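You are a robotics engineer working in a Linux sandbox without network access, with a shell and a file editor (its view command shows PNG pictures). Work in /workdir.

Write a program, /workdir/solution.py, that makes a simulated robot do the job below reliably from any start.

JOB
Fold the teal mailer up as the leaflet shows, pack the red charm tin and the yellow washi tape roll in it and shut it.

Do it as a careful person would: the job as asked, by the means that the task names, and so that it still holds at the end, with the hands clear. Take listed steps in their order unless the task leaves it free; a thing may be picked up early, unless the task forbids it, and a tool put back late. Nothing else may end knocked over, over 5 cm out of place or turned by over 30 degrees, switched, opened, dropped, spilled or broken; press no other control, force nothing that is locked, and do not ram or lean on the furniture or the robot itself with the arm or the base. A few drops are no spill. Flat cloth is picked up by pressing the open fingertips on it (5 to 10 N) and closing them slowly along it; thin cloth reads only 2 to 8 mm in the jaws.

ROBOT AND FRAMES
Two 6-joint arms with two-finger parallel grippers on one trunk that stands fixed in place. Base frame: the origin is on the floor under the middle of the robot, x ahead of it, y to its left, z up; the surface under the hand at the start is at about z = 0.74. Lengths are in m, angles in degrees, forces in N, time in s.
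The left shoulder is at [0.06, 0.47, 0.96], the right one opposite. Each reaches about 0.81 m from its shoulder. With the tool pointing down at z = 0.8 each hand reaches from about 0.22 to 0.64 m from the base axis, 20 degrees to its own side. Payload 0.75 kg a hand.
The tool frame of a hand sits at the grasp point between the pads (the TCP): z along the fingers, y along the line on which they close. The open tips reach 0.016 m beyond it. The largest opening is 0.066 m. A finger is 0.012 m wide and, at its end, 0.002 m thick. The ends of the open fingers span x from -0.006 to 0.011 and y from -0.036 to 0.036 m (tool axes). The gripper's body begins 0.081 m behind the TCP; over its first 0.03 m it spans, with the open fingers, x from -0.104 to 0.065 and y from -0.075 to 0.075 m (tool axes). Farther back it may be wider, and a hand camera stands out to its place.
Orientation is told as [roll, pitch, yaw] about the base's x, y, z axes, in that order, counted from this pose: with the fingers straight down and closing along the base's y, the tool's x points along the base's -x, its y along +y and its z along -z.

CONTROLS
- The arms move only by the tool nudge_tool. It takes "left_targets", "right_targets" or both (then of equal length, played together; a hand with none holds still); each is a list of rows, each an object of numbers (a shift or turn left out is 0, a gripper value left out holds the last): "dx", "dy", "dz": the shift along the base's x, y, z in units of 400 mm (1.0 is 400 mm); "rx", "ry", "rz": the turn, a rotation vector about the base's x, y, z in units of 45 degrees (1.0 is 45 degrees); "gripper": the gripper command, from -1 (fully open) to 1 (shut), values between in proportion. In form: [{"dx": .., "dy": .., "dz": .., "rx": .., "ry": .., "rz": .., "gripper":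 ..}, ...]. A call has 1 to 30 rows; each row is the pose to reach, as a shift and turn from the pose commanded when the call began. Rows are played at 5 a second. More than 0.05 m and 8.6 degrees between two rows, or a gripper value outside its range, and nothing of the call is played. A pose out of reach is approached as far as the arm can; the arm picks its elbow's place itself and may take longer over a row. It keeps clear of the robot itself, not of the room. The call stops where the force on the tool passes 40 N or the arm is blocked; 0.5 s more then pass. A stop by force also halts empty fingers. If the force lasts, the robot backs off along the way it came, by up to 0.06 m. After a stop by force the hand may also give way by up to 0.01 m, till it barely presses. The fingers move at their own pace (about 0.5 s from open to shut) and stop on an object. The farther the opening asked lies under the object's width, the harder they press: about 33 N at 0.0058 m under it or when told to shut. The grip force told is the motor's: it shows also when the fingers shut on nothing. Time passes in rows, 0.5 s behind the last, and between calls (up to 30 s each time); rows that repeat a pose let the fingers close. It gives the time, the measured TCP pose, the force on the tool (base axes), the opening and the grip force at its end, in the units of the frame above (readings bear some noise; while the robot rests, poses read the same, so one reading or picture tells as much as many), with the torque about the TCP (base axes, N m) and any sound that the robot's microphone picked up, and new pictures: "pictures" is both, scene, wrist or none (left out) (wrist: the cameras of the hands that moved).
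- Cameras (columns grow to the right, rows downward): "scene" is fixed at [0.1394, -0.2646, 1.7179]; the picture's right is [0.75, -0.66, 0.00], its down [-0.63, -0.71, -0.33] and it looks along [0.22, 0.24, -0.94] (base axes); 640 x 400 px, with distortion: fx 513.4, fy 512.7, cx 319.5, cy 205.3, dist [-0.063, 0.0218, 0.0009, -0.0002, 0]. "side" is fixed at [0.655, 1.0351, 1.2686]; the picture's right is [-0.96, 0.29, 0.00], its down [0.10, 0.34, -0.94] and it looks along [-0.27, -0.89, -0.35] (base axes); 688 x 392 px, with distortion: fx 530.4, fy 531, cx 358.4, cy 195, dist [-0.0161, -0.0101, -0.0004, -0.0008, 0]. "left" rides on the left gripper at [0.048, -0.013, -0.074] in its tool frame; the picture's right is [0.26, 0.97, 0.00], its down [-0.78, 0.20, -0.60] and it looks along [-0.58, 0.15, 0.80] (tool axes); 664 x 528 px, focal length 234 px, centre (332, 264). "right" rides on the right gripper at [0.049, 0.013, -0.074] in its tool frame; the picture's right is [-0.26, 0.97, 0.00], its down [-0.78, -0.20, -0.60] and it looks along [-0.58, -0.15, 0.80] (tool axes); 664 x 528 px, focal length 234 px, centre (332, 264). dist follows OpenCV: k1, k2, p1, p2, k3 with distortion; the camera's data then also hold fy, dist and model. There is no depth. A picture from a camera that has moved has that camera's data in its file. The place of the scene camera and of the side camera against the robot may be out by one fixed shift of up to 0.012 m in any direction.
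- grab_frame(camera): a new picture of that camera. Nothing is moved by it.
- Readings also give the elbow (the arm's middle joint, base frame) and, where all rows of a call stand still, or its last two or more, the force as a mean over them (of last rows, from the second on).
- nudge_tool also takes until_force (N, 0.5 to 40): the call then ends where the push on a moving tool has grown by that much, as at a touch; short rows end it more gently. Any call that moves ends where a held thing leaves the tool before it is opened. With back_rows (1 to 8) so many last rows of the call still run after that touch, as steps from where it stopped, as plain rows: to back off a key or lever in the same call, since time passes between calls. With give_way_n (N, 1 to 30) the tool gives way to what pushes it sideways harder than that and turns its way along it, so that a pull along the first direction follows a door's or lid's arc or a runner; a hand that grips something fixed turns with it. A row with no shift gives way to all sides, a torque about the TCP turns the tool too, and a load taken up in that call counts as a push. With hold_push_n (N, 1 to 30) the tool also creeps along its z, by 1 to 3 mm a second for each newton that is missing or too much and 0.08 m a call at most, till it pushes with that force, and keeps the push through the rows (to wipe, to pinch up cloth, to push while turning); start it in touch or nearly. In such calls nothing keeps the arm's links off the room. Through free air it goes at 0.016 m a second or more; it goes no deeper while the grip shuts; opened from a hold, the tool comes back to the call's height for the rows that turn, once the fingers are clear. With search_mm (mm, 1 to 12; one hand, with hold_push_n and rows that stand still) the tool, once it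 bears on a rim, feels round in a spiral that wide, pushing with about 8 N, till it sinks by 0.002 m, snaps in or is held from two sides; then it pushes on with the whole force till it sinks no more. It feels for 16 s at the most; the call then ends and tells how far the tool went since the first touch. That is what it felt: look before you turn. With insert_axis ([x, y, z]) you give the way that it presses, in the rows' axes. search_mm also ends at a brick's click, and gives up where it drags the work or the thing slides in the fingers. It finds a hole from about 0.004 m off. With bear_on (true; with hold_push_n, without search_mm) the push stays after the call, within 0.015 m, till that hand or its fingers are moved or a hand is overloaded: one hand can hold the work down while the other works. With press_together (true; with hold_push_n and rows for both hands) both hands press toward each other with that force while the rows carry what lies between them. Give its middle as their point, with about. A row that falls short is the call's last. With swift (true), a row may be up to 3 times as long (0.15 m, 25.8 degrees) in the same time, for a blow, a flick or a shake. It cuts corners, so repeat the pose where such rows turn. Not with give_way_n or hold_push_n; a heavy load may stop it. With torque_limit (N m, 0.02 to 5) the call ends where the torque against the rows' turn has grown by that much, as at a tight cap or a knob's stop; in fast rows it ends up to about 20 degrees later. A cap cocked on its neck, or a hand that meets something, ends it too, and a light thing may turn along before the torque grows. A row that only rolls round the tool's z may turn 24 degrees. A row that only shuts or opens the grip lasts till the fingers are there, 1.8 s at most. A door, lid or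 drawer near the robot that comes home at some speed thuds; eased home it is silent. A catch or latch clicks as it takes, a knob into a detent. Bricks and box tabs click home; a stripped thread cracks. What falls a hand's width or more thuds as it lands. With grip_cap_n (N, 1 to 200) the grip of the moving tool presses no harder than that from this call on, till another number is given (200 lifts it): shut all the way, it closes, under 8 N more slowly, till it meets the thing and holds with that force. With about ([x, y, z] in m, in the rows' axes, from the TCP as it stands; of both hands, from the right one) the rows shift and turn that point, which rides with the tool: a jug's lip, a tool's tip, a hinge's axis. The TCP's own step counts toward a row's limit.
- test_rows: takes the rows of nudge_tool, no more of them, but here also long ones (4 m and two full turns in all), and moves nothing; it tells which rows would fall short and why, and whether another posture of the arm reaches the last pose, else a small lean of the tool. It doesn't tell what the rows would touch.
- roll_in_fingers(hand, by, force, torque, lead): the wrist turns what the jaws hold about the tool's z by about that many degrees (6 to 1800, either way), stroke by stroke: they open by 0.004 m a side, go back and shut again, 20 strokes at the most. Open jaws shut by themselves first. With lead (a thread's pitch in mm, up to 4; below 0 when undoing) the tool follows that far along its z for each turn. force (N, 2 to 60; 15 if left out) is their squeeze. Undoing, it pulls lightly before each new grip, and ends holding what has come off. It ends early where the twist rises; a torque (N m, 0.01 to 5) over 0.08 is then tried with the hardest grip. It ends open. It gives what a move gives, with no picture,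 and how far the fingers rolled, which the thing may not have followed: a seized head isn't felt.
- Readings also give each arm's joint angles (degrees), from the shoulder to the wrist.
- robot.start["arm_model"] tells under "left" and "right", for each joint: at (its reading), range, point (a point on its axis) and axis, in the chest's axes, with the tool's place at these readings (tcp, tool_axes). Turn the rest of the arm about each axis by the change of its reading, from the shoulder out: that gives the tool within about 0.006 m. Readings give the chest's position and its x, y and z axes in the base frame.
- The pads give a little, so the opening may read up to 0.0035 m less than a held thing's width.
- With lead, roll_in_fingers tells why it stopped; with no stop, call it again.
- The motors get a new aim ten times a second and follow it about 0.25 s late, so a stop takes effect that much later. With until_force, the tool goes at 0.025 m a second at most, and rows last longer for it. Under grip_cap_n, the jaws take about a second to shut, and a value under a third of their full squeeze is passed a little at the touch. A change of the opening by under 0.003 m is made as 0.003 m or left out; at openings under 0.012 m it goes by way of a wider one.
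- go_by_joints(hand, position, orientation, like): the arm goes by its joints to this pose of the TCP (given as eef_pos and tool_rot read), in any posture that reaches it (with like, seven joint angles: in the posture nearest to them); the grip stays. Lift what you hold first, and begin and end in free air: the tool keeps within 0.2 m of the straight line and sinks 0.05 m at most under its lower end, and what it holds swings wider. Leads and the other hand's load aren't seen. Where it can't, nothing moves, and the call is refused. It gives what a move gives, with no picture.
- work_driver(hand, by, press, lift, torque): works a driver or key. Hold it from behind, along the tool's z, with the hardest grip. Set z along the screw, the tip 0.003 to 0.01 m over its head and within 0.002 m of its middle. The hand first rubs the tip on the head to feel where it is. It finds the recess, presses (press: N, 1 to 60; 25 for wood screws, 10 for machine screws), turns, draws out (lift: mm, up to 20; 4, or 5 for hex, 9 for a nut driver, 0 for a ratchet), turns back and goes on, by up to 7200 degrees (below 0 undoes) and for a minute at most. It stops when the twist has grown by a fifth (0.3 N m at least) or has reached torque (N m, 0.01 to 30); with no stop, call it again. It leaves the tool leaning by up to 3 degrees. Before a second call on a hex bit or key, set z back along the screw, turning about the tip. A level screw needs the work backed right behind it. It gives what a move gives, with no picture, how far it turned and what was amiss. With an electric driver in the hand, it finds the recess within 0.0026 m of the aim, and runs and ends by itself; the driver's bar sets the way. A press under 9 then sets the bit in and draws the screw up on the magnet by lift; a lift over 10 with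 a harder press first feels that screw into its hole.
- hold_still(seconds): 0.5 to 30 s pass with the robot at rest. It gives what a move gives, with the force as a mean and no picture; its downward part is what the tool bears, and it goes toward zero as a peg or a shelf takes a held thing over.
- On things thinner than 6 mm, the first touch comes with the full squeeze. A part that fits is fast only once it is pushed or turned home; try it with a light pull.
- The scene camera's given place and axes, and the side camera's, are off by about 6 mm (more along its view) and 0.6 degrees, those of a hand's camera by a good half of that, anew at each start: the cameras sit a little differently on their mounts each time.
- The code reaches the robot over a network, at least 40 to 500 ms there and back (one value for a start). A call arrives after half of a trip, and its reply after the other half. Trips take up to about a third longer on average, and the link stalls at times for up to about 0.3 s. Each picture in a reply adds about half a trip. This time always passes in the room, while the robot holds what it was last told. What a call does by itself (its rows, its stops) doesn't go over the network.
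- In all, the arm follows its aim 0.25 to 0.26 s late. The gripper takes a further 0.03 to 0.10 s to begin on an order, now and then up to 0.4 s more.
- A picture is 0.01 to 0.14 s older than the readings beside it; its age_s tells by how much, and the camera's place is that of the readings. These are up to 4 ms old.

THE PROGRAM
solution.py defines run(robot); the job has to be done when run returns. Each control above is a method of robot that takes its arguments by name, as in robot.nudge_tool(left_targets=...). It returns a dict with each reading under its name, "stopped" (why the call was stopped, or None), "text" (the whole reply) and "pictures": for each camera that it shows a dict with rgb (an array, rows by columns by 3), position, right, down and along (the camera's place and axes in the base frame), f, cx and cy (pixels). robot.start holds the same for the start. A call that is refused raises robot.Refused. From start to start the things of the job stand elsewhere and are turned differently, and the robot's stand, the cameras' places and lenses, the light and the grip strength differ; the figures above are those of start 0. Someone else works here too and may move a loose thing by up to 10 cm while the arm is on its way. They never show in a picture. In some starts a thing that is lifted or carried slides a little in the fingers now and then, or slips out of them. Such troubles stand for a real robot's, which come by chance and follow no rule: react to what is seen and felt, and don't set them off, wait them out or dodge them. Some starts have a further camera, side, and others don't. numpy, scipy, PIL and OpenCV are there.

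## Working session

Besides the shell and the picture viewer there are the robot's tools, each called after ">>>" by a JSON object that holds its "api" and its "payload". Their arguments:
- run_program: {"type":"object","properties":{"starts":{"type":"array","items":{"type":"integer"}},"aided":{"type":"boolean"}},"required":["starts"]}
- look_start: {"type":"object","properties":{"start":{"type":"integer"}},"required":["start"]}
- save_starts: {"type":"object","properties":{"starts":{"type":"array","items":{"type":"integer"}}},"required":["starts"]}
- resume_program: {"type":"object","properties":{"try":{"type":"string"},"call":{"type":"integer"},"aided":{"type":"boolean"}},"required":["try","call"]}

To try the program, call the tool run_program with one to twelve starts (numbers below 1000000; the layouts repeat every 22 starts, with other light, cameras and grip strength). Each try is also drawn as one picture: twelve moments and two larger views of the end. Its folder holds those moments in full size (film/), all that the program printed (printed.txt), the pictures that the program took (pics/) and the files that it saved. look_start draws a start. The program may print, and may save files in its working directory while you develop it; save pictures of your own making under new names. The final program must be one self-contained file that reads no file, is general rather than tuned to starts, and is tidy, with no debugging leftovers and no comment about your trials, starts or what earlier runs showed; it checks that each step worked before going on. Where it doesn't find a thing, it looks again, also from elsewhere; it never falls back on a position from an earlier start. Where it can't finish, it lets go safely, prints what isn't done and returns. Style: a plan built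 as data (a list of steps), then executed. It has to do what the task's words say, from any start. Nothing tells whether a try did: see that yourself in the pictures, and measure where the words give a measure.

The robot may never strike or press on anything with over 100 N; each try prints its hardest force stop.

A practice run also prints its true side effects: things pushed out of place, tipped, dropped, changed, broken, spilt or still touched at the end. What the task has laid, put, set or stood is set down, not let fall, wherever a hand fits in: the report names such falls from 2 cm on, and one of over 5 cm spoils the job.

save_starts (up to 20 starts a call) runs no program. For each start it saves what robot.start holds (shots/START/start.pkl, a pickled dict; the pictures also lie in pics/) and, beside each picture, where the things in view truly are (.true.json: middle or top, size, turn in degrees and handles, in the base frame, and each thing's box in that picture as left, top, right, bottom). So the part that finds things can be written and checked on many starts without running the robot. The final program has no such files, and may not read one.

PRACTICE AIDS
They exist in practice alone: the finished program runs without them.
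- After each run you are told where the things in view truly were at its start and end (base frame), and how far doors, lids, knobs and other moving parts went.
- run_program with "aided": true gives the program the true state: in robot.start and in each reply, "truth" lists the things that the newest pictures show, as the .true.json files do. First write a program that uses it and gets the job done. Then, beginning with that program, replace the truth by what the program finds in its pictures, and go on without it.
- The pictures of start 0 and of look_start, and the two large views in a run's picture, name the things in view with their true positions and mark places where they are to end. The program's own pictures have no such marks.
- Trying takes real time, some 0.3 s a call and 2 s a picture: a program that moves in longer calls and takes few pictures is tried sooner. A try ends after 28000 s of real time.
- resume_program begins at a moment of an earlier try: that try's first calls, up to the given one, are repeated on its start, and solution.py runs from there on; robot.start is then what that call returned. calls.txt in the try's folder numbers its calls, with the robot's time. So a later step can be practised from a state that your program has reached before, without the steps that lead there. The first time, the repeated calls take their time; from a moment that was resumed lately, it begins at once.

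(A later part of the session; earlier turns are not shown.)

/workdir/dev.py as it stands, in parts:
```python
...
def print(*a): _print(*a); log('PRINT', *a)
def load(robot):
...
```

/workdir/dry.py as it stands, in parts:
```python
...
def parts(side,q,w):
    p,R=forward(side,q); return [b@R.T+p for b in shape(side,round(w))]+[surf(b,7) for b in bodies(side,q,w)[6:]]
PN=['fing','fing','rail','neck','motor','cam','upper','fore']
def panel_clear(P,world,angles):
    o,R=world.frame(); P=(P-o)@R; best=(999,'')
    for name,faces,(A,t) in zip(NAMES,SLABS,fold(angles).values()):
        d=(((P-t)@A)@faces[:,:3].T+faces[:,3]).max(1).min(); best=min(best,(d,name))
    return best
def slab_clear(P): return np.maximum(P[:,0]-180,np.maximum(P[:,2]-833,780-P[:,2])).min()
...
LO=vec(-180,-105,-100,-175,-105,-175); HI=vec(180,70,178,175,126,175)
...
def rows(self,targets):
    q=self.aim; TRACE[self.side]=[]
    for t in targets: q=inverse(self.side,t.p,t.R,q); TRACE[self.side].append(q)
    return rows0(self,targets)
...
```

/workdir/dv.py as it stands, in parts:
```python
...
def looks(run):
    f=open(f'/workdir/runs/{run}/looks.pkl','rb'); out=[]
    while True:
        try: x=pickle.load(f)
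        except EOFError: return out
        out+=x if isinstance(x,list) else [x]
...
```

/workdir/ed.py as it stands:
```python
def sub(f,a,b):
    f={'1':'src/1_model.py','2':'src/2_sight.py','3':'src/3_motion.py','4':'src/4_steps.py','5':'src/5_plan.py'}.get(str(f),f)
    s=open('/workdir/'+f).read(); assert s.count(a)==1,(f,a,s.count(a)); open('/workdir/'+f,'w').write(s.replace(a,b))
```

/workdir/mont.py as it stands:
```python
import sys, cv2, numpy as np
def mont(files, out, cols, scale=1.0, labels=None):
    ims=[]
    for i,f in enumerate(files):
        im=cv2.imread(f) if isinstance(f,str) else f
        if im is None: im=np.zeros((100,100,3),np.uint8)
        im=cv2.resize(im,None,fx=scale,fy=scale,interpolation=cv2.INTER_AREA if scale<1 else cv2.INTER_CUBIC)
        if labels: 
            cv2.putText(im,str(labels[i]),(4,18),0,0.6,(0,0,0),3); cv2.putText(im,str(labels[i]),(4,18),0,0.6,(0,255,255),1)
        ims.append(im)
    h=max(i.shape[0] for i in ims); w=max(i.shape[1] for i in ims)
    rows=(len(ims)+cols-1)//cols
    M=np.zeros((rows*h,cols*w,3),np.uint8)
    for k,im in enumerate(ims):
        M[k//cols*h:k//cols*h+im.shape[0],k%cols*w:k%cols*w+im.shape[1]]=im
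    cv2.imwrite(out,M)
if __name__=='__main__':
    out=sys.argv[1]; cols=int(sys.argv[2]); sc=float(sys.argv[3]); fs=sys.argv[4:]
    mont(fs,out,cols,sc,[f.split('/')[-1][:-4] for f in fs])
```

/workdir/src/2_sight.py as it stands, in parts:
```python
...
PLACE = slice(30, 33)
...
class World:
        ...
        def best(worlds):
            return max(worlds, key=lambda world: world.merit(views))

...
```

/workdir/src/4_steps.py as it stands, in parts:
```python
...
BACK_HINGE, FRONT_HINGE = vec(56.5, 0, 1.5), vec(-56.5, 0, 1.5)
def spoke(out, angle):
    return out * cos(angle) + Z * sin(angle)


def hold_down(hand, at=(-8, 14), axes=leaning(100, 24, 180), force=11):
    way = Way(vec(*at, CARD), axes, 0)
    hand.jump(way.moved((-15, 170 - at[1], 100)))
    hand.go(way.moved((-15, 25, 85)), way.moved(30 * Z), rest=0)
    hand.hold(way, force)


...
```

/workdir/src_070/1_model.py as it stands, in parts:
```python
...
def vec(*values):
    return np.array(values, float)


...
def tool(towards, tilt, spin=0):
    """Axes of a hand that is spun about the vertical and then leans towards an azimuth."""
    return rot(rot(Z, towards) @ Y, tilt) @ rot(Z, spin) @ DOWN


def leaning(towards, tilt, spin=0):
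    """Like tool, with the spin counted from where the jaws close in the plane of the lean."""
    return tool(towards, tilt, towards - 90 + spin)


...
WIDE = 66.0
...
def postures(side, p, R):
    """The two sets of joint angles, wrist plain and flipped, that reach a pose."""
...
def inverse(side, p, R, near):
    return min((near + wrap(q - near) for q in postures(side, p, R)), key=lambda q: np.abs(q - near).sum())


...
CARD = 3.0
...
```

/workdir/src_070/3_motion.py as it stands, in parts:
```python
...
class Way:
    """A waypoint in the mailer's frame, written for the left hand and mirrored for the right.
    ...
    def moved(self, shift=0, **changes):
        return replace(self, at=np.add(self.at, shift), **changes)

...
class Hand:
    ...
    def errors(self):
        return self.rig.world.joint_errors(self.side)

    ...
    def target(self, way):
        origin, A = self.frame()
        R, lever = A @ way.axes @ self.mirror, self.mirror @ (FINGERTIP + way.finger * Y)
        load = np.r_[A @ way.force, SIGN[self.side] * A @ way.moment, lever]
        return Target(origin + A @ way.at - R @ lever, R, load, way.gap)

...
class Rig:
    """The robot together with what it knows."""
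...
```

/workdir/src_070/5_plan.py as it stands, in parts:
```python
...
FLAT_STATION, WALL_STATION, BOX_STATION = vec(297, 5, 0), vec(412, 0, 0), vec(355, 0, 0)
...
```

```bash
cd /workdir
grep -h -B3 -A8 "PRINT.*reach" runs/070_start9/log.txt | sed -e 's/carry_out\///' | cut -c1-330 | head -40; grep -h "reach" runs/06[4-9]*/log.txt runs/07*/log.txt | grep -v PRINT | cut -c1-250
```

```text
82 130s tip_back_wall l:e(4,2,0) w0 22N r:e(-10,-3,-2) w66 9N | 9,9,4  | B=16 eRB=54 
83 132s tip_back_wall  | 9,9,4  |  
84 134s tip_back_wall l:e(4,2,0) w0 22N r:e(-22,-124,-59) w66 7N | 9,9,4  | eRB=50 left hand out of reach, approached as far as the arm can: row 4 (row 4: the arm would meet the robot's body; short by 0.004 m and 0.0 degrees) 
PRINT tip the back wall up: left hand out of reach, approached as far as the arm can: row 4 (row 4: the arm would meet the robot's body; short by 0.004 m and 0.0 degrees)
85 135s withdraw l:e(0,0,0) w0 23N r:e(0,-56,-42) w66 6N | 9,9,4  |  left hand out of reach, approached as far as the arm can: row 1 (row 1: the arm would meet the robot's body; short by 0.02 m and 2.0 degrees) 
86 136s withdraw l:e(0,0,0) w0 22N r:e(0,-133,-69) w66 9N | 9,9,4  | eRB=45 left hand out of reach, approached as far as the arm can: row 1 (row 1: the arm would meet the robot's body; short by 0.005 m and 1.0 degrees) 
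87 138s withdraw l:e(-8,15,-26) w0 10N | 4,17,4  |  
88 142s withdraw l:e(-9,12,-27) w0 8N | 4,17,4  |  
89 143s stand_off/jump left | 4,17,4  |  
90 145s stand_off/grip l:e(1,0,0) w66 6N | 4,17,4  |  
91 147s stand_off/jump right | 4,17,4  |  
94 LOOK slr 311,5,4 err [-4.7, -4.9, -0.3] ag [0.74, 0.87, 0.85] 2.1s B=16 eRB=43(44)
--
117 189s tip_back_wall/touch l:e(0,0,0) w0 18N r:e(-1,2,1) w65 25N | 4,4,0  |  
118 193s tip_back_wall l:e(1,0,0) w0 20N r:e(4,2,2) w66 11N | 5,4,1  | B=28 eRB=48 
119 195s tip_back_wall l:e(1,0,0) w0 24N r:e(55,-14,-2) w66 14N | 5,4,1  | B=44 left hand out of reach, approached as far as the arm can: row 9 (row 9: the arm would meet the robot's body; short by 0.003 m and 0.0 degrees) 
PRINT tip the back wall up: left hand out of reach, approached as far as the arm can: row 9 (row 9: the arm would meet the robot's body; short by 0.003 m and 0.0 degrees)
120 196s withdraw l:e(0,0,0) w0 23N r:e(0,-54,-45) w66 14N | 5,4,1  |  left hand out of reach, approached as far as the arm can: row 1 (row 1: the arm would meet the robot's body; short by 0.019 m and 2.0 degrees) 
121 198s withdraw l:e(-3,-2,0) w0 22N r:e(-3,-133,-59) w66 12N | 1,1,-1  | eRB=50 left hand out of reach, approached as far as the arm can: row 2 (row 2: the arm would meet the robot's body; short by 0.006 m and 1.0 degrees) 
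122 200s withdraw l:e(-4,19,-25) w0 11N | -2,14,-1  | B=23 eRB=64 
123 203s withdraw l:e(-5,19,-26) w0 9N | -2,14,-1  |  
124 205s stand_off/jump left | -2,14,-1  |  
125 206s stand_off/grip l:e(0,0,0) w66 5N | -2,15,-1  |  
126 208s stand_off/jump right | -2,15,-1  | eRB=54 
129 LOOK slr 296,15,0 err [-5.4, -5.1, -0.4] ag [0.82, 0.92, 0.89] 2.5s B=22 eRB=54(54)
507 975s carry_out/pack r:e(5,69,-1) w47 6N | 2,-3,0  |  right hand out of reach, approached as far as the arm can: row 14 (row 14: joint 6 at its end (1 is at the shoulder); short by 0.013 m and 7.0 degrees) 
84 134s carry_out/tip_back_wall l:e(4,2,0) w0 22N r:e(-22,-124,-59) w66 7N | 9,9,4  | eRB=50 left hand out of reach, approached as far as the arm can: row 4 (row 4: the arm would meet the robot's body; short by 0.004 m and 0.0 degrees) 
85 135s carry_out/withdraw l:e(0,0,0) w0 23N r:e(0,-56,-42) w66 6N | 9,9,4  |  left hand out of reach, approached as far as the arm can: row 1 (row 1: the arm would meet the robot's body; short by 0.02 m and 2.0 degrees) 
86 136s carry_out/withdraw l:e(0,0,0) w0 22N r:e(0,-133,-69) w66 9N | 9,9,4  | eRB=45 left hand out of reach, approached as far as the arm can: row 1 (row 1: the arm would meet the robot's body; short by 0.005 m and 1.0 degrees) 
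119 195s carry_out/tip_back_wall l:e(1,0,0) w0 24N r:e(55,-14,-2) w66 14N | 5,4,1  | B=44 left hand out of reach, approached as far as the arm can: row 9 (row 9: the arm would meet the robot's body; short by 0.003 m and 0.0 degrees) 
120 196s carry_out/withdraw l:e(0,0,0) w0 23N r:e(0,-54,-45) w66 14N | 5,4,1  |  left hand out of reach, approached as far as the arm can: row 1 (row 1: the arm would meet the robot's body; short by 0.019 m and 2.0 degrees) 
121 198s carry_out/withdraw l:e(-3,-2,0) w0 22N r:e(-3,-133,-59) w66 12N | 1,1,-1  | eRB=50 left hand out of reach, approached as far as the arm can: row 2 (row 2: the arm would meet the robot's body; short by 0.006 m and 1.0 degrees) 
```

```bash
cd /workdir; awk '/##### 4 /{f=1} /##### 5 /{f=0} f' runs/070_start9/log.txt | sed -e 's/carry_out\///' | cut -c1-130 | grep -v "stand_off\|withdraw" | tail -n +8; for s in 12 14 15 17 18 20 21 2 16; do grep -h "tip_back_wall l:" runs/070_start$s/log.txt | sed -e 's/carry_out\/tip_back_wall//' | tr -s ' ' | cut -c1-90| head -2 | tr '\n' ' '; echo; done
```

```text
55 82s bring/drag l:e(0,1,-1) w0 6N r:e(0,-1,-1) w0 5N | -24,42,7  |  
62 LOOK slr 311,-5,-1 err [-4.3, -4.1, 0.5] ag [0.78, 0.87, 0.91] 1.0s 
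=== 62 surveyed
63 94s hold_down/jump left | 4,4,0  |  
64 97s tip_back_wall/hold_down l:e(0,0,1) w0 8N | 4,4,0  |  
65 98s hold/touch l:e(-1,0,1) w0 5N | 4,4,0  |  
66 99s hold/touch l:e(0,-1,3) w0 18N | 4,3,0  |  
67 102s prise/jump right | 4,3,0  |  
68 LOOK r 312,-6,-1 err [-2.9, -3.9, 0.4] ag [0.86] 0.6s eRB=-1(0)
69 104s tip_back_wall/prise l:e(0,0,0) w0 20N r:e(-2,0,1) w66 3N | 3,4,0  |  
70 105s prise/touch l:e(0,0,0) w0 20N r:e(0,1,0) w66 4N | 3,4,0  |  
71 106s prise/touch l:e(0,0,0) w0 19N r:e(-1,3,0) w66 17N | 3,4,0  |  
72 108s tip_back_wall/prise l:e(0,-1,0) w0 17N r:e(0,2,0) w66 12N | 3,3,1  |  
73 110s tip_back_wall/prise l:e(0,-1,0) w0 17N r:e(2,-1,3) w66 8N | 4,4,1  | eRB=15 
74 111s tip_back_wall/prise l:e(0,-1,0) w0 15N r:e(2,-2,4) w66 7N | 4,4,1  | eRB=27 
75 113s tip_back_wall/prise l:e(0,-1,0) w0 17N r:e(2,-1,2) w66 6N | 4,4,1  | eRB=38 
76 115s tip_back_wall/prise l:e(0,-1,0) w0 17N r:e(0,0,-1) w66 10N | 4,4,1  | eRB=14 
77 LOOK r 312,-7,0 err [-3.7, -4.5, -0.2] ag [0.93] 0.7s eRB=13(14)
78 118s tip_back_wall/jump right | 4,5,0  |  
79 119s tip_back_wall/touch l:e(0,-1,0) w0 18N r:e(0,0,2) w66 7N | 4,5,0  |  
80 121s tip_back_wall/touch l:e(0,-1,0) w0 18N r:e(-1,1,1) w65 25N | 4,5,0  |  
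81 124s tip_back_wall l:e(3,2,0) w0 23N r:e(10,10,1) w66 13N | 9,9,4  | B=4 eRB=45 
82 130s tip_back_wall l:e(4,2,0) w0 22N r:e(-10,-3,-2) w66 9N | 9,9,4  | B=16 eRB=54 
83 132s tip_back_wall  | 9,9,4  |  
84 134s tip_back_wall l:e(4,2,0) w0 22N r:e(-22,-124,-59) w66 7N | 9,9,4  | eRB=50 left hand out of reach, approached as far as th
PRINT tip the back wall up: left hand out of reach, approached as far as the arm can: row 4 (row 4: the arm would meet the robot's
94 LOOK slr 311,5,4 err [-4.7, -4.9, -0.3] ag [0.74, 0.87, 0.85] 2.1s B=16 eRB=43(44)
=== 94 surveyed
95 152s drag/jump left | 5,5,0  |  
96 155s drag/jump right | 5,5,0  |  
97 157s drag/touch l:e(0,-1,0) w0 4N r:e(-1,0,1) w0 3N | 5,5,0  |  
98 158s drag/touch l:e(-1,0,3) w0 20N r:e(-3,2,-1) w0 15N | 5,5,0  |  
99 160s bring/drag l:e(2,1,0) w0 17N r:e(3,1,1) w0 12N | -4,5,-3  |  
100 162s bring/drag l:e(3,1,0) w0 13N r:e(4,2,0) w0 12N | -4,5,-3  |  
101 164s bring/drag l:e(0,-1,-1) w0 5N r:e(1,-1,0) w0 6N | -4,5,-3  |  
108 LOOK slr 302,6,1 err [-5.3, -4.4, 0.3] ag [0.79, 0.87, 0.85] 1.1s 
=== 108 surveyed
109 175s hold_down/jump left | 5,4,0  |  
110 178s tip_back_wall/hold_down l:e(2,3,0) w0 8N | 5,4,0  |  
111 179s hold/touch l:e(2,2,0) w0 4N | 5,4,0  |  
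112 181s hold/touch l:e(3,1,3) w0 22N | 5,3,0  |  
113 183s prise/jump right | 5,3,0  |  
114 LOOK r 303,5,1 err [-4.3, -4.2, 0.5] ag [0.89] 0.7s eRB=43(44)
115 187s tip_back_wall/jump right | 4,4,0  |  
116 188s tip_back_wall/touch l:e(0,0,0) w0 18N r:e(-1,1,1) w66 6N | 4,4,0  |  
117 189s tip_back_wall/touch l:e(0,0,0) w0 18N r:e(-1,2,1) w65 25N | 4,4,0  |  
118 193s tip_back_wall l:e(1,0,0) w0 20N r:e(4,2,2) w66 11N | 5,4,1  | B=28 eRB=48 
119 195s tip_back_wall l:e(1,0,0) w0 24N r:e(55,-14,-2) w66 14N | 5,4,1  | B=44 left hand out of reach, approached as far as the a
PRINT tip the back wall up: left hand out of reach, approached as far as the arm can: row 9 (row 9: the arm would meet the robot's
129 LOOK slr 296,15,0 err [-5.4, -5.1, -0.4] ag [0.82, 0.92, 0.89] 2.5s B=22 eRB=54(54)
=== 129 surveyed
130 213s hold_down/jump left | 5,5,0  |  
131 216s tip_back_wall/hold_down l:e(-2,1,0) w0 8N | 5,5,0  |  
132 217s hold/touch l:e(-2,2,0) w0 4N | 5,5,0  |  
133 218s hold/touch l:e(-1,0,3) w0 22N | 5,4,0  |  
134 221s prise/jump right | 5,4,0  |  
135 LOOK r 297,15,0 err [-4.5, -4.3, -0.3] ag [0.85] 0.6s eRB=53(54)
136 224s tip_back_wall/jump right | 4,4,0  |  
137 225s tip_back_wall/touch l:e(0,0,0) w0 20N r:e(0,-1,1) w66 7N | 4,4,0  |  
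138 227s tip_back_wall/touch l:e(0,0,0) w0 19N r:e(0,1,1) w65 25N | 4,4,0  |  
139 230s tip_back_wall l:e(2,0,0) w0 19N r:e(4,4,1) w66 13N | 6,5,1  |  
140 236s tip_back_wall l:e(0,0,0) w0 20N r:e(8,10,-7) w66 16N | 4,3,0 tilt1 | B=87 wR=-18 
141 238s tip_back_wall  | 4,3,0 tilt1 |  
142 243s tip_back_wall l:e(2,1,0) w0 22N r:e(-1,-1,1) w66 8N | 6,5,1  | B=42 wR=-6 
143 245s leave/release l:e(-1,0,0) w0 7N | 6,5,1  |  
144 248s tip_back_wall/leave l:e(-1,1,-2) w0 7N | 6,5,1  |  
150 LOOK slr 298,16,1 err [-5.0, -4.4, 0.4] ag [0.81, 0.79, 0.81] 3.2s B=41 eRB=54(54) wR=-1(-6)
=== 150 surveyed
95 163s l:e(3,1,0) w0 21N r:e(9,9,0) w66 13N | -2,2,3 | B=5 eRB=43  96 169s l:e(4,1,0) w0 21N r:e(17,14,-2) w66 14N | -2,2,4 | B=84 eRB=40  
97 160s l:e(4,1,0) w0 20N r:e(11,9,1) w66 12N | 1,2,4 | B=6 eRB=43  98 166s l:e(4,1,0) w0 19N r:e(13,11,-2) w66 12N | 1,2,4 | B=92 eRB=24  
89 147s l:e(3,1,0) w0 17N r:e(10,10,1) w66 12N | 0,-2,4 | B=4 eRB=43  90 152s l:e(3,1,0) w0 21N r:e(16,15,-2) w66 13N | 0,-1,4 | B=87  
82 117s l:e(4,0,0) w0 19N r:e(9,9,0) w66 11N | -3,-1,4 | B=5 eRB=44  83 122s l:e(4,1,0) w0 20N r:e(13,14,-4) w66 12N | -3,-1,4 | B=89 eRB=47  
76 105s l:e(4,1,0) w0 21N r:e(10,8,0) w66 12N | 2,2,4 | B=6 eRB=43  77 111s l:e(4,2,0) w0 21N r:e(13,11,-1) w66 11N | 2,2,4 | B=90 eRB=22  
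97 157s l:e(4,1,0) w0 21N r:e(10,10,-1) w66 13N | 0,2,4 | B=4 eRB=43  98 163s l:e(4,1,0) w0 20N r:e(18,15,-2) w66 12N | 0,2,5 | B=84 eRB=41  
93 142s l:e(3,1,0) w0 18N r:e(9,10,0) w66 12N | 0,3,4 | B=5 eRB=43  94 148s l:e(3,1,0) w0 19N r:e(12,11,-3) w66 13N | 0,4,5 | B=96 eRB=24  
95 164s l:e(3,-1,0) w0 19N r:e(10,9,0) w66 13N | 5,4,4 | B=4 eRB=43  96 170s l:e(3,0,0) w0 20N r:e(16,13,1) w66 12N | 5,5,4 | B=84  
103 159s l:e(4,0,0) w0 18N r:e(11,10,1) w66 11N | 5,4,4 | B=5 eRB=44  104 165s l:e(3,1,0) w0 19N r:e(-12,-5,-2) w66 9N | 5,5,4 | B=12 eRB=57  
```

```bash
cd /workdir; cat dry.py | head -90
```

```text
import glob,sys,pickle,json,inspect
exec(''.join(open(f).read() for f in sorted(glob.glob('/workdir/src/[1-5]_*.py'))))
np.set_printoptions(precision=0,suppress=True,linewidth=200)
from scipy.spatial import cKDTree
def surf(c,n=7):
    s=np.linspace(0,1,n)[:,None,None,None]; return np.unique((c[:,None]*s+c*(1-s)).reshape(-1,3).round(1),axis=0)
from functools import lru_cache
@lru_cache(None)
def shape(side,w):
    a=w/2; y=-13*SIGN[side]
    F=[np.vstack([cuboid((-3,7),(s*a,s*(a+2)),(16,)),cuboid((-30,20),(s*(a+7),s*(a+33)),(-60,-80))]) for s in (1,-1)]
    return [surf(b) for b in F+[cuboid((-22,22),(-75,75),(-100,-78)),cuboid((-28,28),(-25,25),(-215,-81)),cuboid((-108,-40),(-23,23),(-148,-98)),cuboid((25,65),(y-10,y+10),(-92,-68))]]
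def parts(side,q,w):
    p,R=forward(side,q); return [b@R.T+p for b in shape(side,round(w))]+[surf(b,7) for b in bodies(side,q,w)[6:]]
PN=['fing','fing','rail','neck','motor','cam','upper','fore']
def panel_clear(P,world,angles):
    o,R=world.frame(); P=(P-o)@R; best=(999,'')
    for name,faces,(A,t) in zip(NAMES,SLABS,fold(angles).values()):
        d=(((P-t)@A)@faces[:,:3].T+faces[:,3]).max(1).min(); best=min(best,(d,name))
    return best
def slab_clear(P): return np.maximum(P[:,0]-180,np.maximum(P[:,2]-833,780-P[:,2])).min()
def where():
    st=[f.function for f in inspect.stack(0)]; skip={'where','note','check','nudge_tool','go_by_joints','call','play','move','go','swing','jump','shift','grip','touch','hold','release','<lambda>','<genexpr>'}
    return '/'.join([s for s in st if s not in skip][:2][::-1])
LO=vec(-180,-105,-100,-175,-105,-175); HI=vec(180,70,178,175,126,175)
class Fake:
    class Refused(Exception): pass
    def __init__(s,start):
        s.start=start; s.q={h:joints_read(start,h) for h in SIGN}; s.w={h:66. for h in SIGN}; s.seen={}; s.after={}; s.t=0
    def reply(s):
        r={'text':'','stopped':None}
        for h in SIGN:
            p,R=forward(h,s.q[h]); r[h+'_eef_pos']=p/1000; r[h+'_tool_rot']=Rotation.from_matrix(R@DOWN).as_euler('xyz',degrees=True); r[h+'_joint angles']=np.insert(s.q[h],2,0); r[h+'_width']=s.w[h]/1000
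        return r
    def note(s,kind,val,txt=''):
        k=(where(),kind)
        if k not in s.seen or val<s.seen[k][0]: s.seen[k]=(val,txt)
    def check(s,h,q,jump):
        P=parts(h,q,s.w[h]); w=s.rig.world; o=[x for x in SIGN if x!=h][0]; tag='J ' if jump else ''
        m=np.minimum(q-LO,HI-q)
        if m.min()<8: s.note(tag+h[0]+' joint',m.min(),str(q))
        if not jump and abs(q[4])<15: s.note(h[0]+' q6',abs(q[4]))
        d=np.linalg.norm(chain(h,q)[1][3]-shoulder(h))
        if d>560: s.note(tag+h[0]+' reach',-d)
        for k in range(0 if jump else 2,6):
            d,n=panel_clear(P[k],w,w.angles)
            if not jump: d,n=max((d,n),panel_clear(P[k],w,{**w.angles,**s.after}))
            if d<(14 if jump else 6): s.note(tag+h[0]+' panel',d,PN[k]+' '+n)
            z=P[k][:,2].min()-TABLE
            if z<15: s.note(tag+h[0]+' table',z,PN[k])
        for k in range(6):
            d=slab_clear(P[k])
            if d<12: s.note(tag+h[0]+' slab',d,PN[k])
        d=cKDTree(np.vstack(P)).query(np.vstack(parts(o,s.q[o],s.w[o])))[0].min()
        if d<20: s.note(tag+'arms',d)
    def go_by_joints(s,hand,position,orientation,like):
        q=np.delete(like,2); n=int(np.abs(q-s.q[hand]).max()/12)+2
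        for t in np.linspace(0,1,n)[1:]: s.check(hand,s.q[hand]*(1-t)+q*t,True)
        s.t+=1.2+np.abs(q-s.q[hand]).max()/60; s.q[hand]=q; return s.reply()
    def nudge_tool(s,grip_cap_n=0,**kw):
        for k,rows in kw.items():
            h=k[:-8]; a=np.array([[0]*6]+[[r[x] for x in ('dx','dy','dz','rx','ry','rz')] for r in rows])
            dp=np.linalg.norm(np.diff(a[:,:3],axis=0),axis=1).max()*400; Rs=[rot(x*45) for x in a[:,3:]]; da=max(np.linalg.norm(turn_between(x,y)) for x,y in zip(Rs,Rs[1:]))
            if dp>45 or da>8.3: s.note('rows',-da,f'{dp:.0f}mm {da:.1f}deg')
        for i in range(len(rows)):
            for k,rows in kw.items():
                h=k[:-8]; s.q[h]=TRACE[h][i]
                if 'gripper' in rows[i]: s.w[h]=(1-rows[i]['gripper'])*33
                if i%3==2 or i==len(rows)-1: s.check(h,s.q[h],False)
        s.t+=len(rows)/5+0.8; return s.reply()
    def hold_still(s,seconds): s.t+=seconds; return s.reply()
TRACE={}; rows0=Hand.rows
def rows(self,targets):
    q=self.aim; TRACE[self.side]=[]
    for t in targets: q=inverse(self.side,t.p,t.R,q); TRACE[self.side].append(q)
    return rows0(self,targets)
Hand.rows=rows
def look(self,*cams,creases=(),slip=0): self.robot.t+=0.8*len(cams)
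Rig.look=look; Rig.shoot=lambda self,*c:[None]*len(c)
AT={}
World.spot=lambda self,v,th: Sighting(1,*AT[th])
def check_held(hand,thing):
    p,R=forward(hand.side,hand.aim); AT[thing]=(tuple((p+R@(FINGERTIP+hand.mirror@Y*GRIPS[thing].offset))[:2]),0)
def dry(i,first=1,last=99,show=True):
    r=pickle.load(open(f'/workdir/shots/{i}/start.pkl','rb')); T={x['name']:x for f in glob.glob(f'/workdir/shots/{i}/pics/*.true.json') for x in json.load(open(f))['things']}
    f=Fake(r); rig=f.rig=Rig(f); m=T['teal mailer']; rig.world.state[PLACE]=*np.array(m['centre'][:2])*1000,m['yaw']+90; rig.views=[None]
    for th in (TIN,TAPE): AT[th]=(tuple(np.array(T[th.name]['centre'][:2])*1000),T[th.name]['yaw'])
    for h in rig.hands.values(): h.jump(h.fixed(vec(320, 290, 200), tool(90, 15, -90)))
    for k,st in enumerate(PLAN[1:last],1):
        if k<first:
```

```bash
cd /workdir; for s in 12 14 15 17 18 20 21 2 9 16; do awk '/##### 4 /{f=1} /##### 5 /{f=0} f' runs/070_start$s/log.txt | grep "LOOK r" | head -1 | cut -c1-60; done; sed -n '84,85p;119p' runs/070_start9/calls.txt | cut -c1-300; sed -n 90,120p dry.py; python3 dry.py 9 4 5
```

```text
82 LOOK r 305,0,0 err [6.7, 1.7, -0.8] ag [0.89] 0.5s eRB=-1
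84 LOOK r 304,5,0 err [3.9, 1.4, -0.1] ag [0.88] 0.7s eRB=0(
76 LOOK r 297,-1,2 err [4.2, 6.0, 0.6] ag [0.88] 0.7s eRB=-0
69 LOOK r 308,-14,2 err [7.6, 5.0, -0.5] ag [0.92] 0.7s eRB=
63 LOOK r 294,5,-1 err [3.5, 1.2, -0.2] ag [0.93] 0.7s eRB=-
84 LOOK r 300,4,-1 err [4.4, 1.1, -0.8] ag [0.9] 0.6s eRB=1(
80 LOOK r 298,1,-1 err [4.7, 0.0, -0.6] ag [0.89] 0.5s eRB=0
82 LOOK r 308,-3,0 err [0.1, -1.1, -0.2] ag [0.92] 0.6s eRB=
68 LOOK r 312,-6,-1 err [-2.9, -3.9, 0.4] ag [0.86] 0.6s eRB
90 LOOK r 309,15,0 err [-0.6, -0.3, 0.1] ag [0.88] 0.6s eRB=
84 134.0 s nudge_tool
85 135.0 s nudge_tool
119 195.3 s nudge_tool
        if k<first:
            rig.world.expect(st.folds)
            if st.station is not None: rig.world.suppose(st.station)
            if k==first-1: survey(rig); f.seen={}
            continue
        if 'out of the way' in st.name and st.done(rig): continue
        f.after=st.folds; t=f.t
        if st.station is not None: bring(rig,st.station)
        st.act(rig); rig.world.expect(st.folds); survey(rig)
        if show: print(k,st.name,round(f.t-t))
        for (wh,kind),(v,txt) in f.seen.items(): print('   ','' if show else i,wh.replace('dry/','').replace('<module>/',''),kind,round(v),txt)
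        f.seen={}
    return f.t
if __name__=='__main__':
    print(dry(*map(int,sys.argv[1:])))
4 tip the back wall up 86
97.47539154188749
```

```bash
cd /workdir; sed -e "s/if d<20: s.note(tag+'arms',d)/if d<60: s.note(tag+'arms',d,closest(P,parts(o,s.q[o],s.w[o]),h))/" dry.py > dry3.py; python3 - <<'E'
s=open('/workdir/dry3.py').read()
s=s.replace("class Fake:","""def closest(P,Q,h):
    return h[0]+' '+min((cKDTree(a).query(b)[0].min(),PN[i]+'-'+PN[j]) for i,a in enumerate(P) for j,b in enumerate(Q))[1]
class Fake:""")
open('/workdir/dry3.py','w').write(s)
E
python3 dry3.py 9 4 19 | grep -v "reach\|panel\|table"
```

```text
4 tip the back wall up 86
     tip_back_wall/prise arms 53 r rail-rail
     tip_back_wall arms 42 r fing-rail
5 raise the back wall 51
6 raise the front wall 62
     raise_front_wall/prise J arms 32 r fing-cam
     raise_front_wall/prise arms 25 r fing-cam
     raise_front_wall arms 36 r motor-rail
7 fold the right ears in 57
     fold_ears/fold_ear arms 45 r rail-rail
8 fold the left ears in 57
     fold_ears/fold_ear arms 45 l rail-rail
9 straighten the walls 42
     straighten_walls arms 19 l rail-rail
10 roll the left side wall in 100
     fold_side/raise_side arms 28 l fing-rail
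     fold_side/roll_side arms 59 l fing-rail
     roll_side/rolling arms 21 l fing-rail
     roll_side/leave arms 20 r rail-rail
11 roll the right side wall in 100
     fold_side/raise_side arms 28 r fing-rail
     fold_side/roll_side arms 59 r fing-rail
     roll_side/rolling arms 21 r fing-rail
     roll_side/leave arms 20 l rail-rail
12 pack the red charm tin 57
13 pack the yellow washi tape roll 30
14 crease the tuck flap 30
15 fold the left wing in 47
     fold_wing arms 40 l cam-rail
16 fold the right wing in 47
     fold_wing arms 20 r fing-rail
17 tuck the lid in 57
     shut_lid arms 44 l rail-fing
18 press the lid home 22
853.3632299707986
```

```bash
cd /workdir; cat > t.py <<'E'
import sys; sys.argv=['x']; __name__='x'
exec(open('dry.py').read())
import re
exec(open('dv.py').read().split('def looks')[1].join(['def looks','']).split('def world_of')[0])
for s in (12,14,15,17,18,20,21,2,9,16):
  Ls=[L for L in looks(f'070_start{s}') if L['step']==4 and L['creases']==['right back ear']]
  for L in Ls[::2]:
    r=pickle.load(open(f'/workdir/shots/{s}/start.pkl','rb')); f=Fake(r); rig=f.rig=Rig(f); rig.world.__dict__.update(L['after'])
    h=rig.hands['left']; t=h.target(Way(vec(-25,20,CARD),leaning(98,15,-163),0,force=-11*Z)); h.aim=postures('left',t.p,t.R)[0]-h.errors; h.rows([t]*2)
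    q=inverse('left',*h.command,h.aim); P=parts('left',q,0)
    print(s,rig.world.place,[(PN[k],round(slab_clear(P[k]))) for k in (2,3,4,5)],'cmd',h.command[0],'q',q,'err',h.errors.round(1).tolist())
E
python3 t.py
```

```text
12 [305.  -0.   0.] [('rail', 40), ('neck', 58), ('motor', 14), ('cam', 105)] cmd [273.  38. 745.] q [  61.   39.   97.   13.   34. -101.] err [1.3, 0.4, -0.5, -3.5, -1.4, 1.3]
14 [304.   5.  -0.] [('rail', 40), ('neck', 56), ('motor', 10), ('cam', 105)] cmd [272.  37. 744.] q [  61.   39.   98.   13.   32. -103.] err [0.6, -0.1, -0.0, -2.9, 0.1, 2.2]
15 [297.  -1.   2.] [('rail', 26), ('neck', 45), ('motor', 13), ('cam', 93)] cmd [264.  25. 748.] q [ 63.  38.  98.  12.  31. -97.] err [0.3, 0.5, -0.4, -3.7, 1.4, 0.5]
17 [308. -14.   2.] [('rail', 34), ('neck', 51), ('motor', 8), ('cam', 100)] cmd [269.  16. 743.] q [ 63.  41.  93.   9.  34. -96.] err [-0.6, 0.1, -0.3, -0.7, 0.4, -0.4]
18 [294.   5.  -1.] [('rail', 32), ('neck', 49), ('motor', 11), ('cam', 97)] cmd [265.  39. 746.] q [  62.   38.  100.   14.   31. -102.] err [1.1, 0.3, -0.6, -4.0, 0.8, 0.4]
20 [300.   4.  -1.] [('rail', 40), ('neck', 56), ('motor', 11), ('cam', 105)] cmd [270.  43. 743.] q [  61.   39.   98.   12.   34. -103.] err [1.2, -0.3, 0.4, -2.6, -2.1, 1.9]
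21 [298.   1.  -1.] [('rail', 35), ('neck', 51), ('motor', 11), ('cam', 100)] cmd [266.  38. 744.] q [  62.   39.   97.   11.   34. -102.] err [0.8, -0.0, 0.2, -1.6, -1.8, 1.1]
2 [308.  -3.  -0.] [('rail', 47), ('neck', 62), ('motor', 10), ('cam', 111)] cmd [278.  30. 745.] q [  61.   40.   95.   11.   34. -104.] err [0.6, 0.1, 0.0, -1.6, -0.1, 2.9]
9 [312.  -6.  -1.] [('rail', 50), ('neck', 61), ('motor', 2), ('cam', 113)] cmd [282.  26. 740.] q [  62.   41.   94.    7.   33. -102.] err [-0.4, -0.5, 0.1, 2.1, 1.2, 0.5]
9 [303.   5.   1.] [('rail', 37), ('neck', 50), ('motor', 2), ('cam', 102)] cmd [272.  35. 741.] q [ 63.  39.  98.   7.  31. -99.] err [-0.3, -0.5, 0.1, 2.1, 1.2, 0.6]
16 [309.  15.   0.] [('rail', 43), ('neck', 52), ('motor', 5), ('cam', 105)] cmd [273.  45. 745.] q [  62.   38.  100.    7.   31. -103.] err [-1.3, 0.1, -0.0, 3.9, 0.2, 0.2]
16 [305.   9.   1.] [('rail', 37), ('neck', 48), ('motor', 5), ('cam', 100)] cmd [269.  40. 744.] q [  63.   38.   99.    6.   31. -101.] err [-1.3, 0.0, 0.0, 3.9, 0.2, 0.2]
```

```bash
cd /workdir; cat > t.py <<'E'
import sys; sys.argv=['x']; __name__='x'
exec(open('dry.py').read())
r=pickle.load(open(f'/workdir/shots/9/start.pkl','rb')); f=Fake(r); rig=f.rig=Rig(f); w=rig.world; w.state[PLACE]=FLAT_STATION
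R=rig.hands['right']; h=rig.hands['left']
def under(angle, v=68):
    turned = min(angle, 90)
    return Way(BACK_HINGE + 42 * spoke(X, angle - 4) + v * Y, tool(90, 48 + turned / 15, -turned), WIDE, WIDE / 2)
def P_of(hand,way):
    t=hand.target(way); q=postures(hand.side,t.p,t.R)[0]; return parts(hand.side,q,way.gap),q
others=[np.vstack(P_of(R,under(a,62))[0]) for a in (4,25,50,75,100)]+[np.vstack(P_of(R,Way(vec(80,137,0),tool(90,12),WIDE,33))[0])]
tree=cKDTree(np.vstack(others))
def score(u,v,to,ti,sp):
    way=Way(vec(u,v,CARD),leaning(to,ti,sp),0); w.state[PLACE]=FLAT_STATION
    P,q=P_of(h,way); m=np.minimum(q-LO,HI-q).min(); A=np.vstack(P[2:6])
    arms=tree.query(np.vstack(P))[0].min()
    pan=min(panel_clear(A,w,{**w.angles,'back':b})[0] for b in (70,85,100))
    sl=99
    for pl in ((283,5,6),(283,5,-6),(311,5,0)):
        w.state[PLACE]=pl; Q=np.vstack(P_of(h,way.moved(-11*Z))[0][:6]); sl=min(sl,slab_clear(Q))
    return arms,pan,sl,m,q[4]
print(np.round(score(-25,20,98,15,-163)))
rng=np.random.default_rng(0); best=np.array([-25,20,98,15,-163.]); 
def val(x):
    if not(-40<=x[0]<=10 and 0<=x[1]<=55 and 0<=x[3]<=30): return -99
    a,p,s,m,q=score(*x); return min(a-18,p,s+3,m,abs(q)-5)
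b=val(best)
for i in range(900):
    x=best+rng.normal(size=5)*[5,6,10,3,12]*rng.choice([0.4,1,2.5]); y=val(x)
    if y>b: b,best=y,x
print(best.round(),np.round(score(*best)))
for x in ((-25,20,85,18,-150),(-25,30,80,20,-150),(-30,30,75,20,-150),(-25,30,75,22,-160)): print(x,np.round(score(*x)))
E
python3 t.py
```

```text
[37. 10.  8. 33. 31.]
[ -39.   21.   83.    7. -158.] [33. 14. 12. 31. 43.]
(-25, 20, 85, 18, -150) [39.  4. 11. 33. 31.]
(-25, 30, 80, 20, -150) [48. -0. 10. 34. 30.]
(-30, 30, 75, 20, -150) [46. -0. 10. 34. 32.]
(-25, 30, 75, 22, -160) [49. -1.  6. 30. 31.]
```

```bash
cd /workdir; python3 - <<'E'
s=open('t.py').read()
s=s.replace("(70,85,100)","(70,85,96)").replace("-40<=x[0]<=10","-27<=x[0]<=10").replace("min(a-18,p,s+3,m,abs(q)-5)","min(a-15,p+8,s,m,abs(q)-5)").replace("((283,5,6),(283,5,-6),(311,5,0))","((288,5,4),(288,5,-4),(311,5,0))")
s=s[:s.index("for x in ((-25")]
exec(s)
E
```

```text
[37. 18.  8. 33. 31.]
[ -26.   32.   77.   17. -141.] [45.  9. 17. 34. 34.]
```

```bash
cd /workdir; python3 - <<'E'
from ed import sub
sub(4,'hold_down(hand.other, (-25, 20), leaning(98, 15, -163))','hold_down(hand.other, (-26, 24), leaning(78, 17, -142))')
E
python3 dry3.py 9 4 5; grep -H "left the tool\|not in the fingers\|thud" runs/0[5-7]*/log.txt | sed -e 's/carry_out\///; s/runs\///; s/\/log.txt//' | cut -c1-200; ls -d runs/06[4-9]* runs/070* | tr '\n' ' '
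```

```text
4 tip the back wall up 86
     tip_back_wall/prise arms 53 r rail-rail
     tip_back_wall arms 44 r fing-rail
97.57759960383702
056_start19:360 613s fold_side/roll_side r:e(2,-1,5) w20 4N | 8,3,1  | Lid=-0 eRF=90 tR=73 iR=100 STOP stopped in row 3 (right hand): the held thing left the tool; the commanded pose is now the measur
059_start19:300 506s roll_side/rolling l:e(-1,3,6) w56 1N r:e(-2,-5,0) w0 5N | 1,-1,0  | tL=86 iL=28 STOP stopped in row 2 (left hand): the held thing left the tool; the commanded pose is now the meas
061_start19:296 504s fold_side/latch_side l:e(0,1,1) w20 1N | 10,-1,0 tilt2 | tL=82 iL=85 STOP stopped in row 3 (left hand): the held thing left the tool; the commanded pose is now the measured o
061_start19:347 590s fold_side/latch_side r:e(0,1,2) w20 5N | 12,0,-1  | eRF=90 tR=74 iR=98 STOP stopped in row 3 (right hand): the held thing left the tool; the commanded pose is now the measured 
064_start10:267 511s roll_side/rolling l:e(-3,2,8) w57 4N r:e(-2,-4,0) w0 4N | 2,2,0  | B=84 eLB=93 tL=89 iL=21 STOP stopped in row 2 (left hand): the held thing left the tool; the commanded pose is n
064_start10:274 524s fold_side/latch_side l:e(-1,2,-1) w20 5N | 7,2,0  | tL=74 iL=98 STOP stopped in row 3 (left hand): the held thing left the tool; the commanded pose is now the measured o
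064_start13:287 531s fold_side/latch_side l:e(1,-3,2) w19 5N | 9,-2,0 tilt1 | eLF=89 tL=81 iL=87 STOP stopped in row 3 (left hand): the held thing left the tool; the commanded pose is now the measured
064_start13:289 533s fold_side/latch_side l:e(-2,0,-1) w12 2N | 6,0,0  | oL=90 tL=70 iL=106 STOP stopped in row 3 (left hand): the held thing left the tool; the commanded pose is now the measured o
064_start13:343 628s fold_side/latch_side r:e(0,-1,5) w20 3N | 8,2,0  | eRF=89 oR=89 tR=82 iR=84 STOP stopped in row 3 (right hand): the held thing left the tool; the commanded pose is now the measure
064_start19:272 491s fold_side/latch_side l:e(1,2,2) w20 1N | 7,-2,0  | tL=73 iL=100 STOP stopped in row 3 (left hand): the held thing left the tool; the commanded pose is now the measured o
064_start5:298 563s fold_side/latch_side l:e(1,1,2) w19 2N | 7,-6,-2  | tL=72 iL=102 STOP stopped in row 3 (left hand): the held thing left the tool; the commanded pose is now the measured o
064_start5:353 658s fold_side/latch_side r:e(1,-1,4) w19 3N | 10,2,-1  | tR=75 iR=96 STOP stopped in row 3 (right hand): the held thing left the tool; the commanded pose is now the measured 
064_start7:320 688s fold_side/latch_side l:e(0,0,1) w20 3N | -1,1,0 tilt1 | tL=83 iL=84 STOP stopped in row 3 (left hand): the held thing left the tool; the commanded pose is now the measured o
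064_start7:322 692s fold_side/latch_side l:e(-1,1,-2) w12 2N | -1,2,0  | tL=70 iL=107 STOP stopped in row 3 (left hand): the held thing left the tool; the commanded pose is now the measured o
064_start7:388 820s fold_side/latch_side r:e(1,0,3) w19 4N | -1,2,1 tilt2 | eRF=89 oR=89 tR=80 iR=88 STOP stopped in row 3 (right hand): the held thing left the tool; the commanded pose is now the mea
064_start7:390 822s fold_side/latch_side r:e(-3,0,-2) w13 1N | -5,3,1  | F=89 iR=98 heard: click, click STOP stopped in row 3 (right hand): the held thing left the tool; the commanded pose is now the 
066_start0:266 541s fold_side/latch_side l:e(0,-2,1) w21 1N | 9,-5,0  | tL=80 iL=86 STOP stopped in row 3 (left hand): the held thing left the tool; the commanded pose is now the measured o
066_start0:268 544s fold_side/latch_side l:e(-1,0,-1) w13 3N | 8,-4,0  | tL=70 iL=105 STOP stopped in row 3 (left hand): the held thing left the tool; the commanded pose is now the measured o
066_start0:335 665s fold_side/latch_side r:e(1,-1,2) w20 5N | 8,3,1  | tR=73 iR=100 STOP stopped in row 3 (right hand): the held thing left the tool; the commanded pose is now the measured 
066_start1:281 532s fold_side/latch_side l:e(1,1,2) w20 3N | 6,-4,0  | eLF=89 tL=74 iL=98 STOP stopped in row 3 (left hand): the held thing left the tool; the commanded pose is now the measured o
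066_start1:337 627s fold_side/latch_side r:e(1,0,4) w20 1N | 6,1,0  | eRF=89 tR=74 iR=98 STOP stopped in row 3 (right hand): the held thing left the tool; the commanded pose is now the measured 
066_start16:315 612s fold_side/latch_side l:e(-1,0,1) w19 5N | 7,2,0 tilt2 | tL=80 iL=89 STOP stopped in row 3 (left hand): the held thing left the tool; the commanded pose is now the measured o
066_start16:317 614s fold_side/latch_side l:e(-1,0,-3) w12 5N | 6,2,0  | tL=70 iL=106 STOP stopped in row 3 (left hand): the held thing left the tool; the commanded pose is now the measured o
066_start16:372 710s fold_side/latch_side r:e(1,0,1) w19 1N | 7,3,1 tilt1 | eRF=89 oR=89 tR=80 iR=88 STOP stopped in row 3 (right hand): the held thing left the tool; the commanded pose is now the mea
066_start16:374 712s fold_side/latch_side r:e(0,-1,-1) w13 3N | 6,5,0  | tR=70 iR=109 STOP stopped in row 3 (right hand): the held thing left the tool; the commanded pose is now the measured 
066_start2:272 572s fold_side/latch_side l:e(1,-2,2) w18 3N | 9,-2,0 tilt2 | tL=78 iL=92 STOP stopped in row 3 (left hand): the held thing left the tool; the commanded pose is now the measured o
066_start2:340 700s fold_side/latch_side r:e(-1,1,3) w20 4N | 9,5,-1  | tR=73 iR=99 STOP stopped in row 3 (right hand): the held thing left the tool; the commanded pose is now the measured 
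066_start2:342 703s fold_side/latch_side r:e(-1,0,-2) w13 4N | 8,4,0  | tR=80 STOP stopped in row 3 (right hand): the held thing left the tool; the commanded pose is now the measured 
066_start2:513 1033s shut_lid l:e(-4,-1,2) w0 1N r:e(8,1,6) w47 5N | -3,0,2  | Lid=66 T=134 wR=-9 STOP stopped in row 2 (right hand): the held thing left the tool; the commanded pose is now the measur
066_start2:514 1034s shut_lid l:e(-4,-1,1) w0 4N r:e(7,0,8) w47 2N | -2,1,2  | T=129 STOP stopped in row 1 (right hand): the held thing left the tool; the commanded pose is now the measured 
066_start3:324 672s roll_side/rolling l:e(-1,-4,0) w0 3N r:e(-2,3,4) w58 2N | 2,2,0  | tR=91 STOP stopped in row 2 (right hand): the held thing left the tool; the commanded pose is now the measured 
066_start4:274 505s fold_side/latch_side l:e(1,1,2) w20 4N | 11,-4,0  | eLF=89 eLB=89 tL=74 iL=97 STOP stopped in row 3 (left hand): the held thing left the tool; the commanded pose is now the measure
066_start6:253 492s fold_side/latch_side l:e(2,1,3) w20 2N | 10,2,2  | tL=73 iL=100 STOP stopped in row 3 (left hand): the held thing left the tool; the commanded pose is now the measured o
066_start6:255 494s fold_side/latch_side l:e(-1,1,-3) w13 4N | 10,2,1  | F=87 tL=70 iL=109 STOP stopped in row 3 (left hand): the held thing left the tool; the commanded pose is now the measured o
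066_start6:468 873s shut_lid l:e(-2,-1,3) w0 2N r:e(6,3,5) w46 2N | 1,3,2  | Lid=64 T=124 STOP stopped in row 4 (right hand): the held thing left the tool; the commanded pose is now the measured 
066_start8:303 567s fold_side/latch_side l:e(1,1,1) w20 5N | 5,1,0 tilt2 | tL=81 iL=87 STOP stopped in row 3 (left hand): the held thing left the tool; the commanded pose is now the measured o
066_start8:305 569s fold_side/latch_side l:e(0,1,-3) w8 0N | 2,-2,-1  | oL=90 tL=67 iL=113 STOP stopped in row 3 (left hand): the held thing left the tool; the commanded pose is now the measured o
066_start8:354 651s roll_side/rolling l:e(0,-3,0) w0 4N r:e(-2,3,5) w58 1N | -1,0,0  | tR=89 iR=26 STOP stopped in row 2 (right hand): the held thing left the tool; the commanded pose is now the measu
066_start8:361 664s fold_side/latch_side r:e(2,3,0) w20 1N | 6,-1,0  | Lid=-0 tR=73 iR=100 STOP stopped in row 3 (right hand): the held thing left the tool; the commanded pose is now the measured 
066_start8:508 916s shut_lid l:e(-3,-2,2) w0 1N r:e(5,0,7) w45 1N | -6,0,2  | Lid=62 T=129 STOP stopped in row 4 (right hand): the held thing left the tool; the commanded pose is now the measured 
070_start12:PRINT move the yellow washi tape roll out of the way: the yellow washi tape roll is not in the fingers
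070_start12:273 584s fold_side/latch_side l:e(-1,-1,1) w13 2N | 0,-3,0  | tL=70 iL=109 STOP stopped in row 3 (left hand): the held thing left the tool; the commanded pose is now the measured o
070_start12:341 712s fold_side/latch_side r:e(2,1,1) w8 4N | 1,0,0  | tR=73 iR=107 STOP stopped in row 3 (right hand): the held thing left the tool; the commanded pose is now the measured 
070_start15:262 550s fold_side/latch_side l:e(0,-2,2) w18 2N | 4,-9,0 tilt2 | tL=79 iL=89 STOP stopped in row 3 (left hand): the held thing left the tool; the commanded pose is now the measured o
070_start15:264 552s fold_side/latch_side l:e(-1,1,-3) w13 2N | 3,-8,0  | oL=90 tL=70 iL=109 STOP stopped in row 2 (left hand): the held thing left the tool; the commanded pose is now the measured o
070_start15:331 678s fold_side/latch_side r:e(0,-1,4) w21 5N | 4,-4,0  | eRF=89 oR=89 tR=83 iR=82 STOP stopped in row 3 (right hand): the held thing left the tool; the commanded pose is now the measur
070_start16:315 607s fold_side/latch_side l:e(-1,1,1) w20 4N | 7,-1,-1  | tL=71 iL=103 STOP stopped in row 3 (left hand): the held thing left the tool; the commanded pose is now the measured o
070_start17:259 480s fold_side/latch_side l:e(0,1,2) w20 2N | -1,-8,-1  | eLF=90 tL=71 iL=103 STOP stopped in row 3 (left hand): the held thing left the tool; the commanded pose is now the measured o
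070_start17:261 483s fold_side/latch_side l:e(0,0,-2) w13 2N | -2,-7,0  | tL=80 iL=99 STOP stopped in row 3 (left hand): the held thing left the tool; the commanded pose is now the measured o
070_start17:328 592s fold_side/latch_side r:e(-1,-1,2) w20 3N | -3,-5,-1 tilt1 | oR=89 tR=83 iR=83 STOP stopped in row 3 (right hand): the held thing left the tool; the commanded pose is now the measu
070_start17:330 594s fold_side/latch_side r:e(1,1,-2) w13 2N | -3,-4,0  | tL=93 tR=81 iR=98 heard: click, click STOP stopped in row 3 (right hand): the held thing left the tool; the commanded pose is 
070_start17:483 858s shut_lid l:e(-2,-1,2) w0 3N r:e(7,2,5) w46 5N | -9,-5,2  | Lid=68 T=131 STOP stopped in row 2 (right hand): the held thing left the tool; the commanded pose is now the measured 
070_start18:321 580s fold_side/latch_side r:e(0,-1,1) w20 3N | 4,3,0  | eRF=90 tR=72 iR=101 STOP stopped in row 3 (right hand): the held thing left the tool; the commanded pose is now the measured 
070_start2:272 574s fold_side/latch_side l:e(0,0,2) w20 0N | 9,-3,0  | eLF=89 tL=72 iL=101 STOP stopped in row 3 (left hand): the held thing left the tool; the commanded pose is now the measured o
070_start2:274 577s fold_side/latch_side l:e(0,1,-1) w13 1N | 9,0,0  | tL=70 iL=107 STOP stopped in row 3 (left hand): the held thing left the tool; the commanded pose is now the measured o
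070_start2:341 709s fold_side/latch_side r:e(1,-2,2) w19 4N | 8,4,1 tilt1 | oR=89 tR=80 iR=88 STOP stopped in row 3 (right hand): the held thing left the tool; the commanded pose is now the measured 
070_start2:343 712s fold_side/latch_side r:e(0,-2,-1) w11 5N | 8,4,1  | tR=70 iR=108 STOP stopped in row 3 (right hand): the held thing left the tool; the commanded pose is now the measured 
070_start20:493 975s shut_lid l:e(-2,-1,3) w0 1N r:e(7,2,8) w46 2N | -5,1,3  | Lid=61 STOP stopped in row 3 (right hand): the held thing left the tool; the commanded pose is now the measured 
070_start21:270 537s fold_side/latch_side l:e(1,0,3) w19 2N | 5,2,1 tilt1 | eLF=89 oL=89 tL=80 iL=88 STOP stopped in row 3 (left hand): the held thing left the tool; the commanded pose is now the meas
070_start21:272 540s fold_side/latch_side l:e(-1,0,-1) w14 6N | 4,1,1  | tL=70 iL=108 STOP stopped in row 3 (left hand): the held thing left the tool; the commanded pose is now the measured o
070_start21:339 660s fold_side/latch_side r:e(0,0,2) w20 3N | 2,6,2  | tR=72 iR=101 STOP stopped in row 3 (right hand): the held thing left the tool; the commanded pose is now the measured 
070_start21:492 948s shut_lid l:e(-2,0,2) w0 1N r:e(6,1,4) w47 3N | -4,1,2  | Lid=65 STOP stopped in row 4 (right hand): the held thing left the tool; the commanded pose is now the measured 
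070_start9:316 620s fold_side/latch_side l:e(1,2,3) w20 3N | 14,4,1  | eLF=89 tL=72 iL=101 STOP stopped in row 3 (left hand): the held thing left the tool; the commanded pose is now the measured o
070_start9:384 738s fold_side/latch_side r:e(2,0,2) w20 5N | 15,8,-2  | Lid=-0 eRF=90 tR=72 iR=100 STOP stopped in row 3 (right hand): the held thing left the tool; the commanded pose is now the measu
runs/064_start0 runs/064_start10 runs/064_start13 runs/064_start16 runs/064_start19 runs/064_start3 runs/064_start5 runs/064_start7 runs/065_start3 runs/066_start0 runs/066_start1 runs/066_start11 runs/066_start16 runs/066_start2 runs/066_start3 runs/066_start4 runs/066_start6 runs/066_start8 runs/066_start9 runs/067_start9 runs/068_start2 runs/069_start9 runs/070_start12 runs/070_start14 runs/070_start15 runs/070_start16 runs/070_start17 runs/070_start18 runs/070_start2 runs/070_start20 runs/070_start21 runs/070_start9 
```

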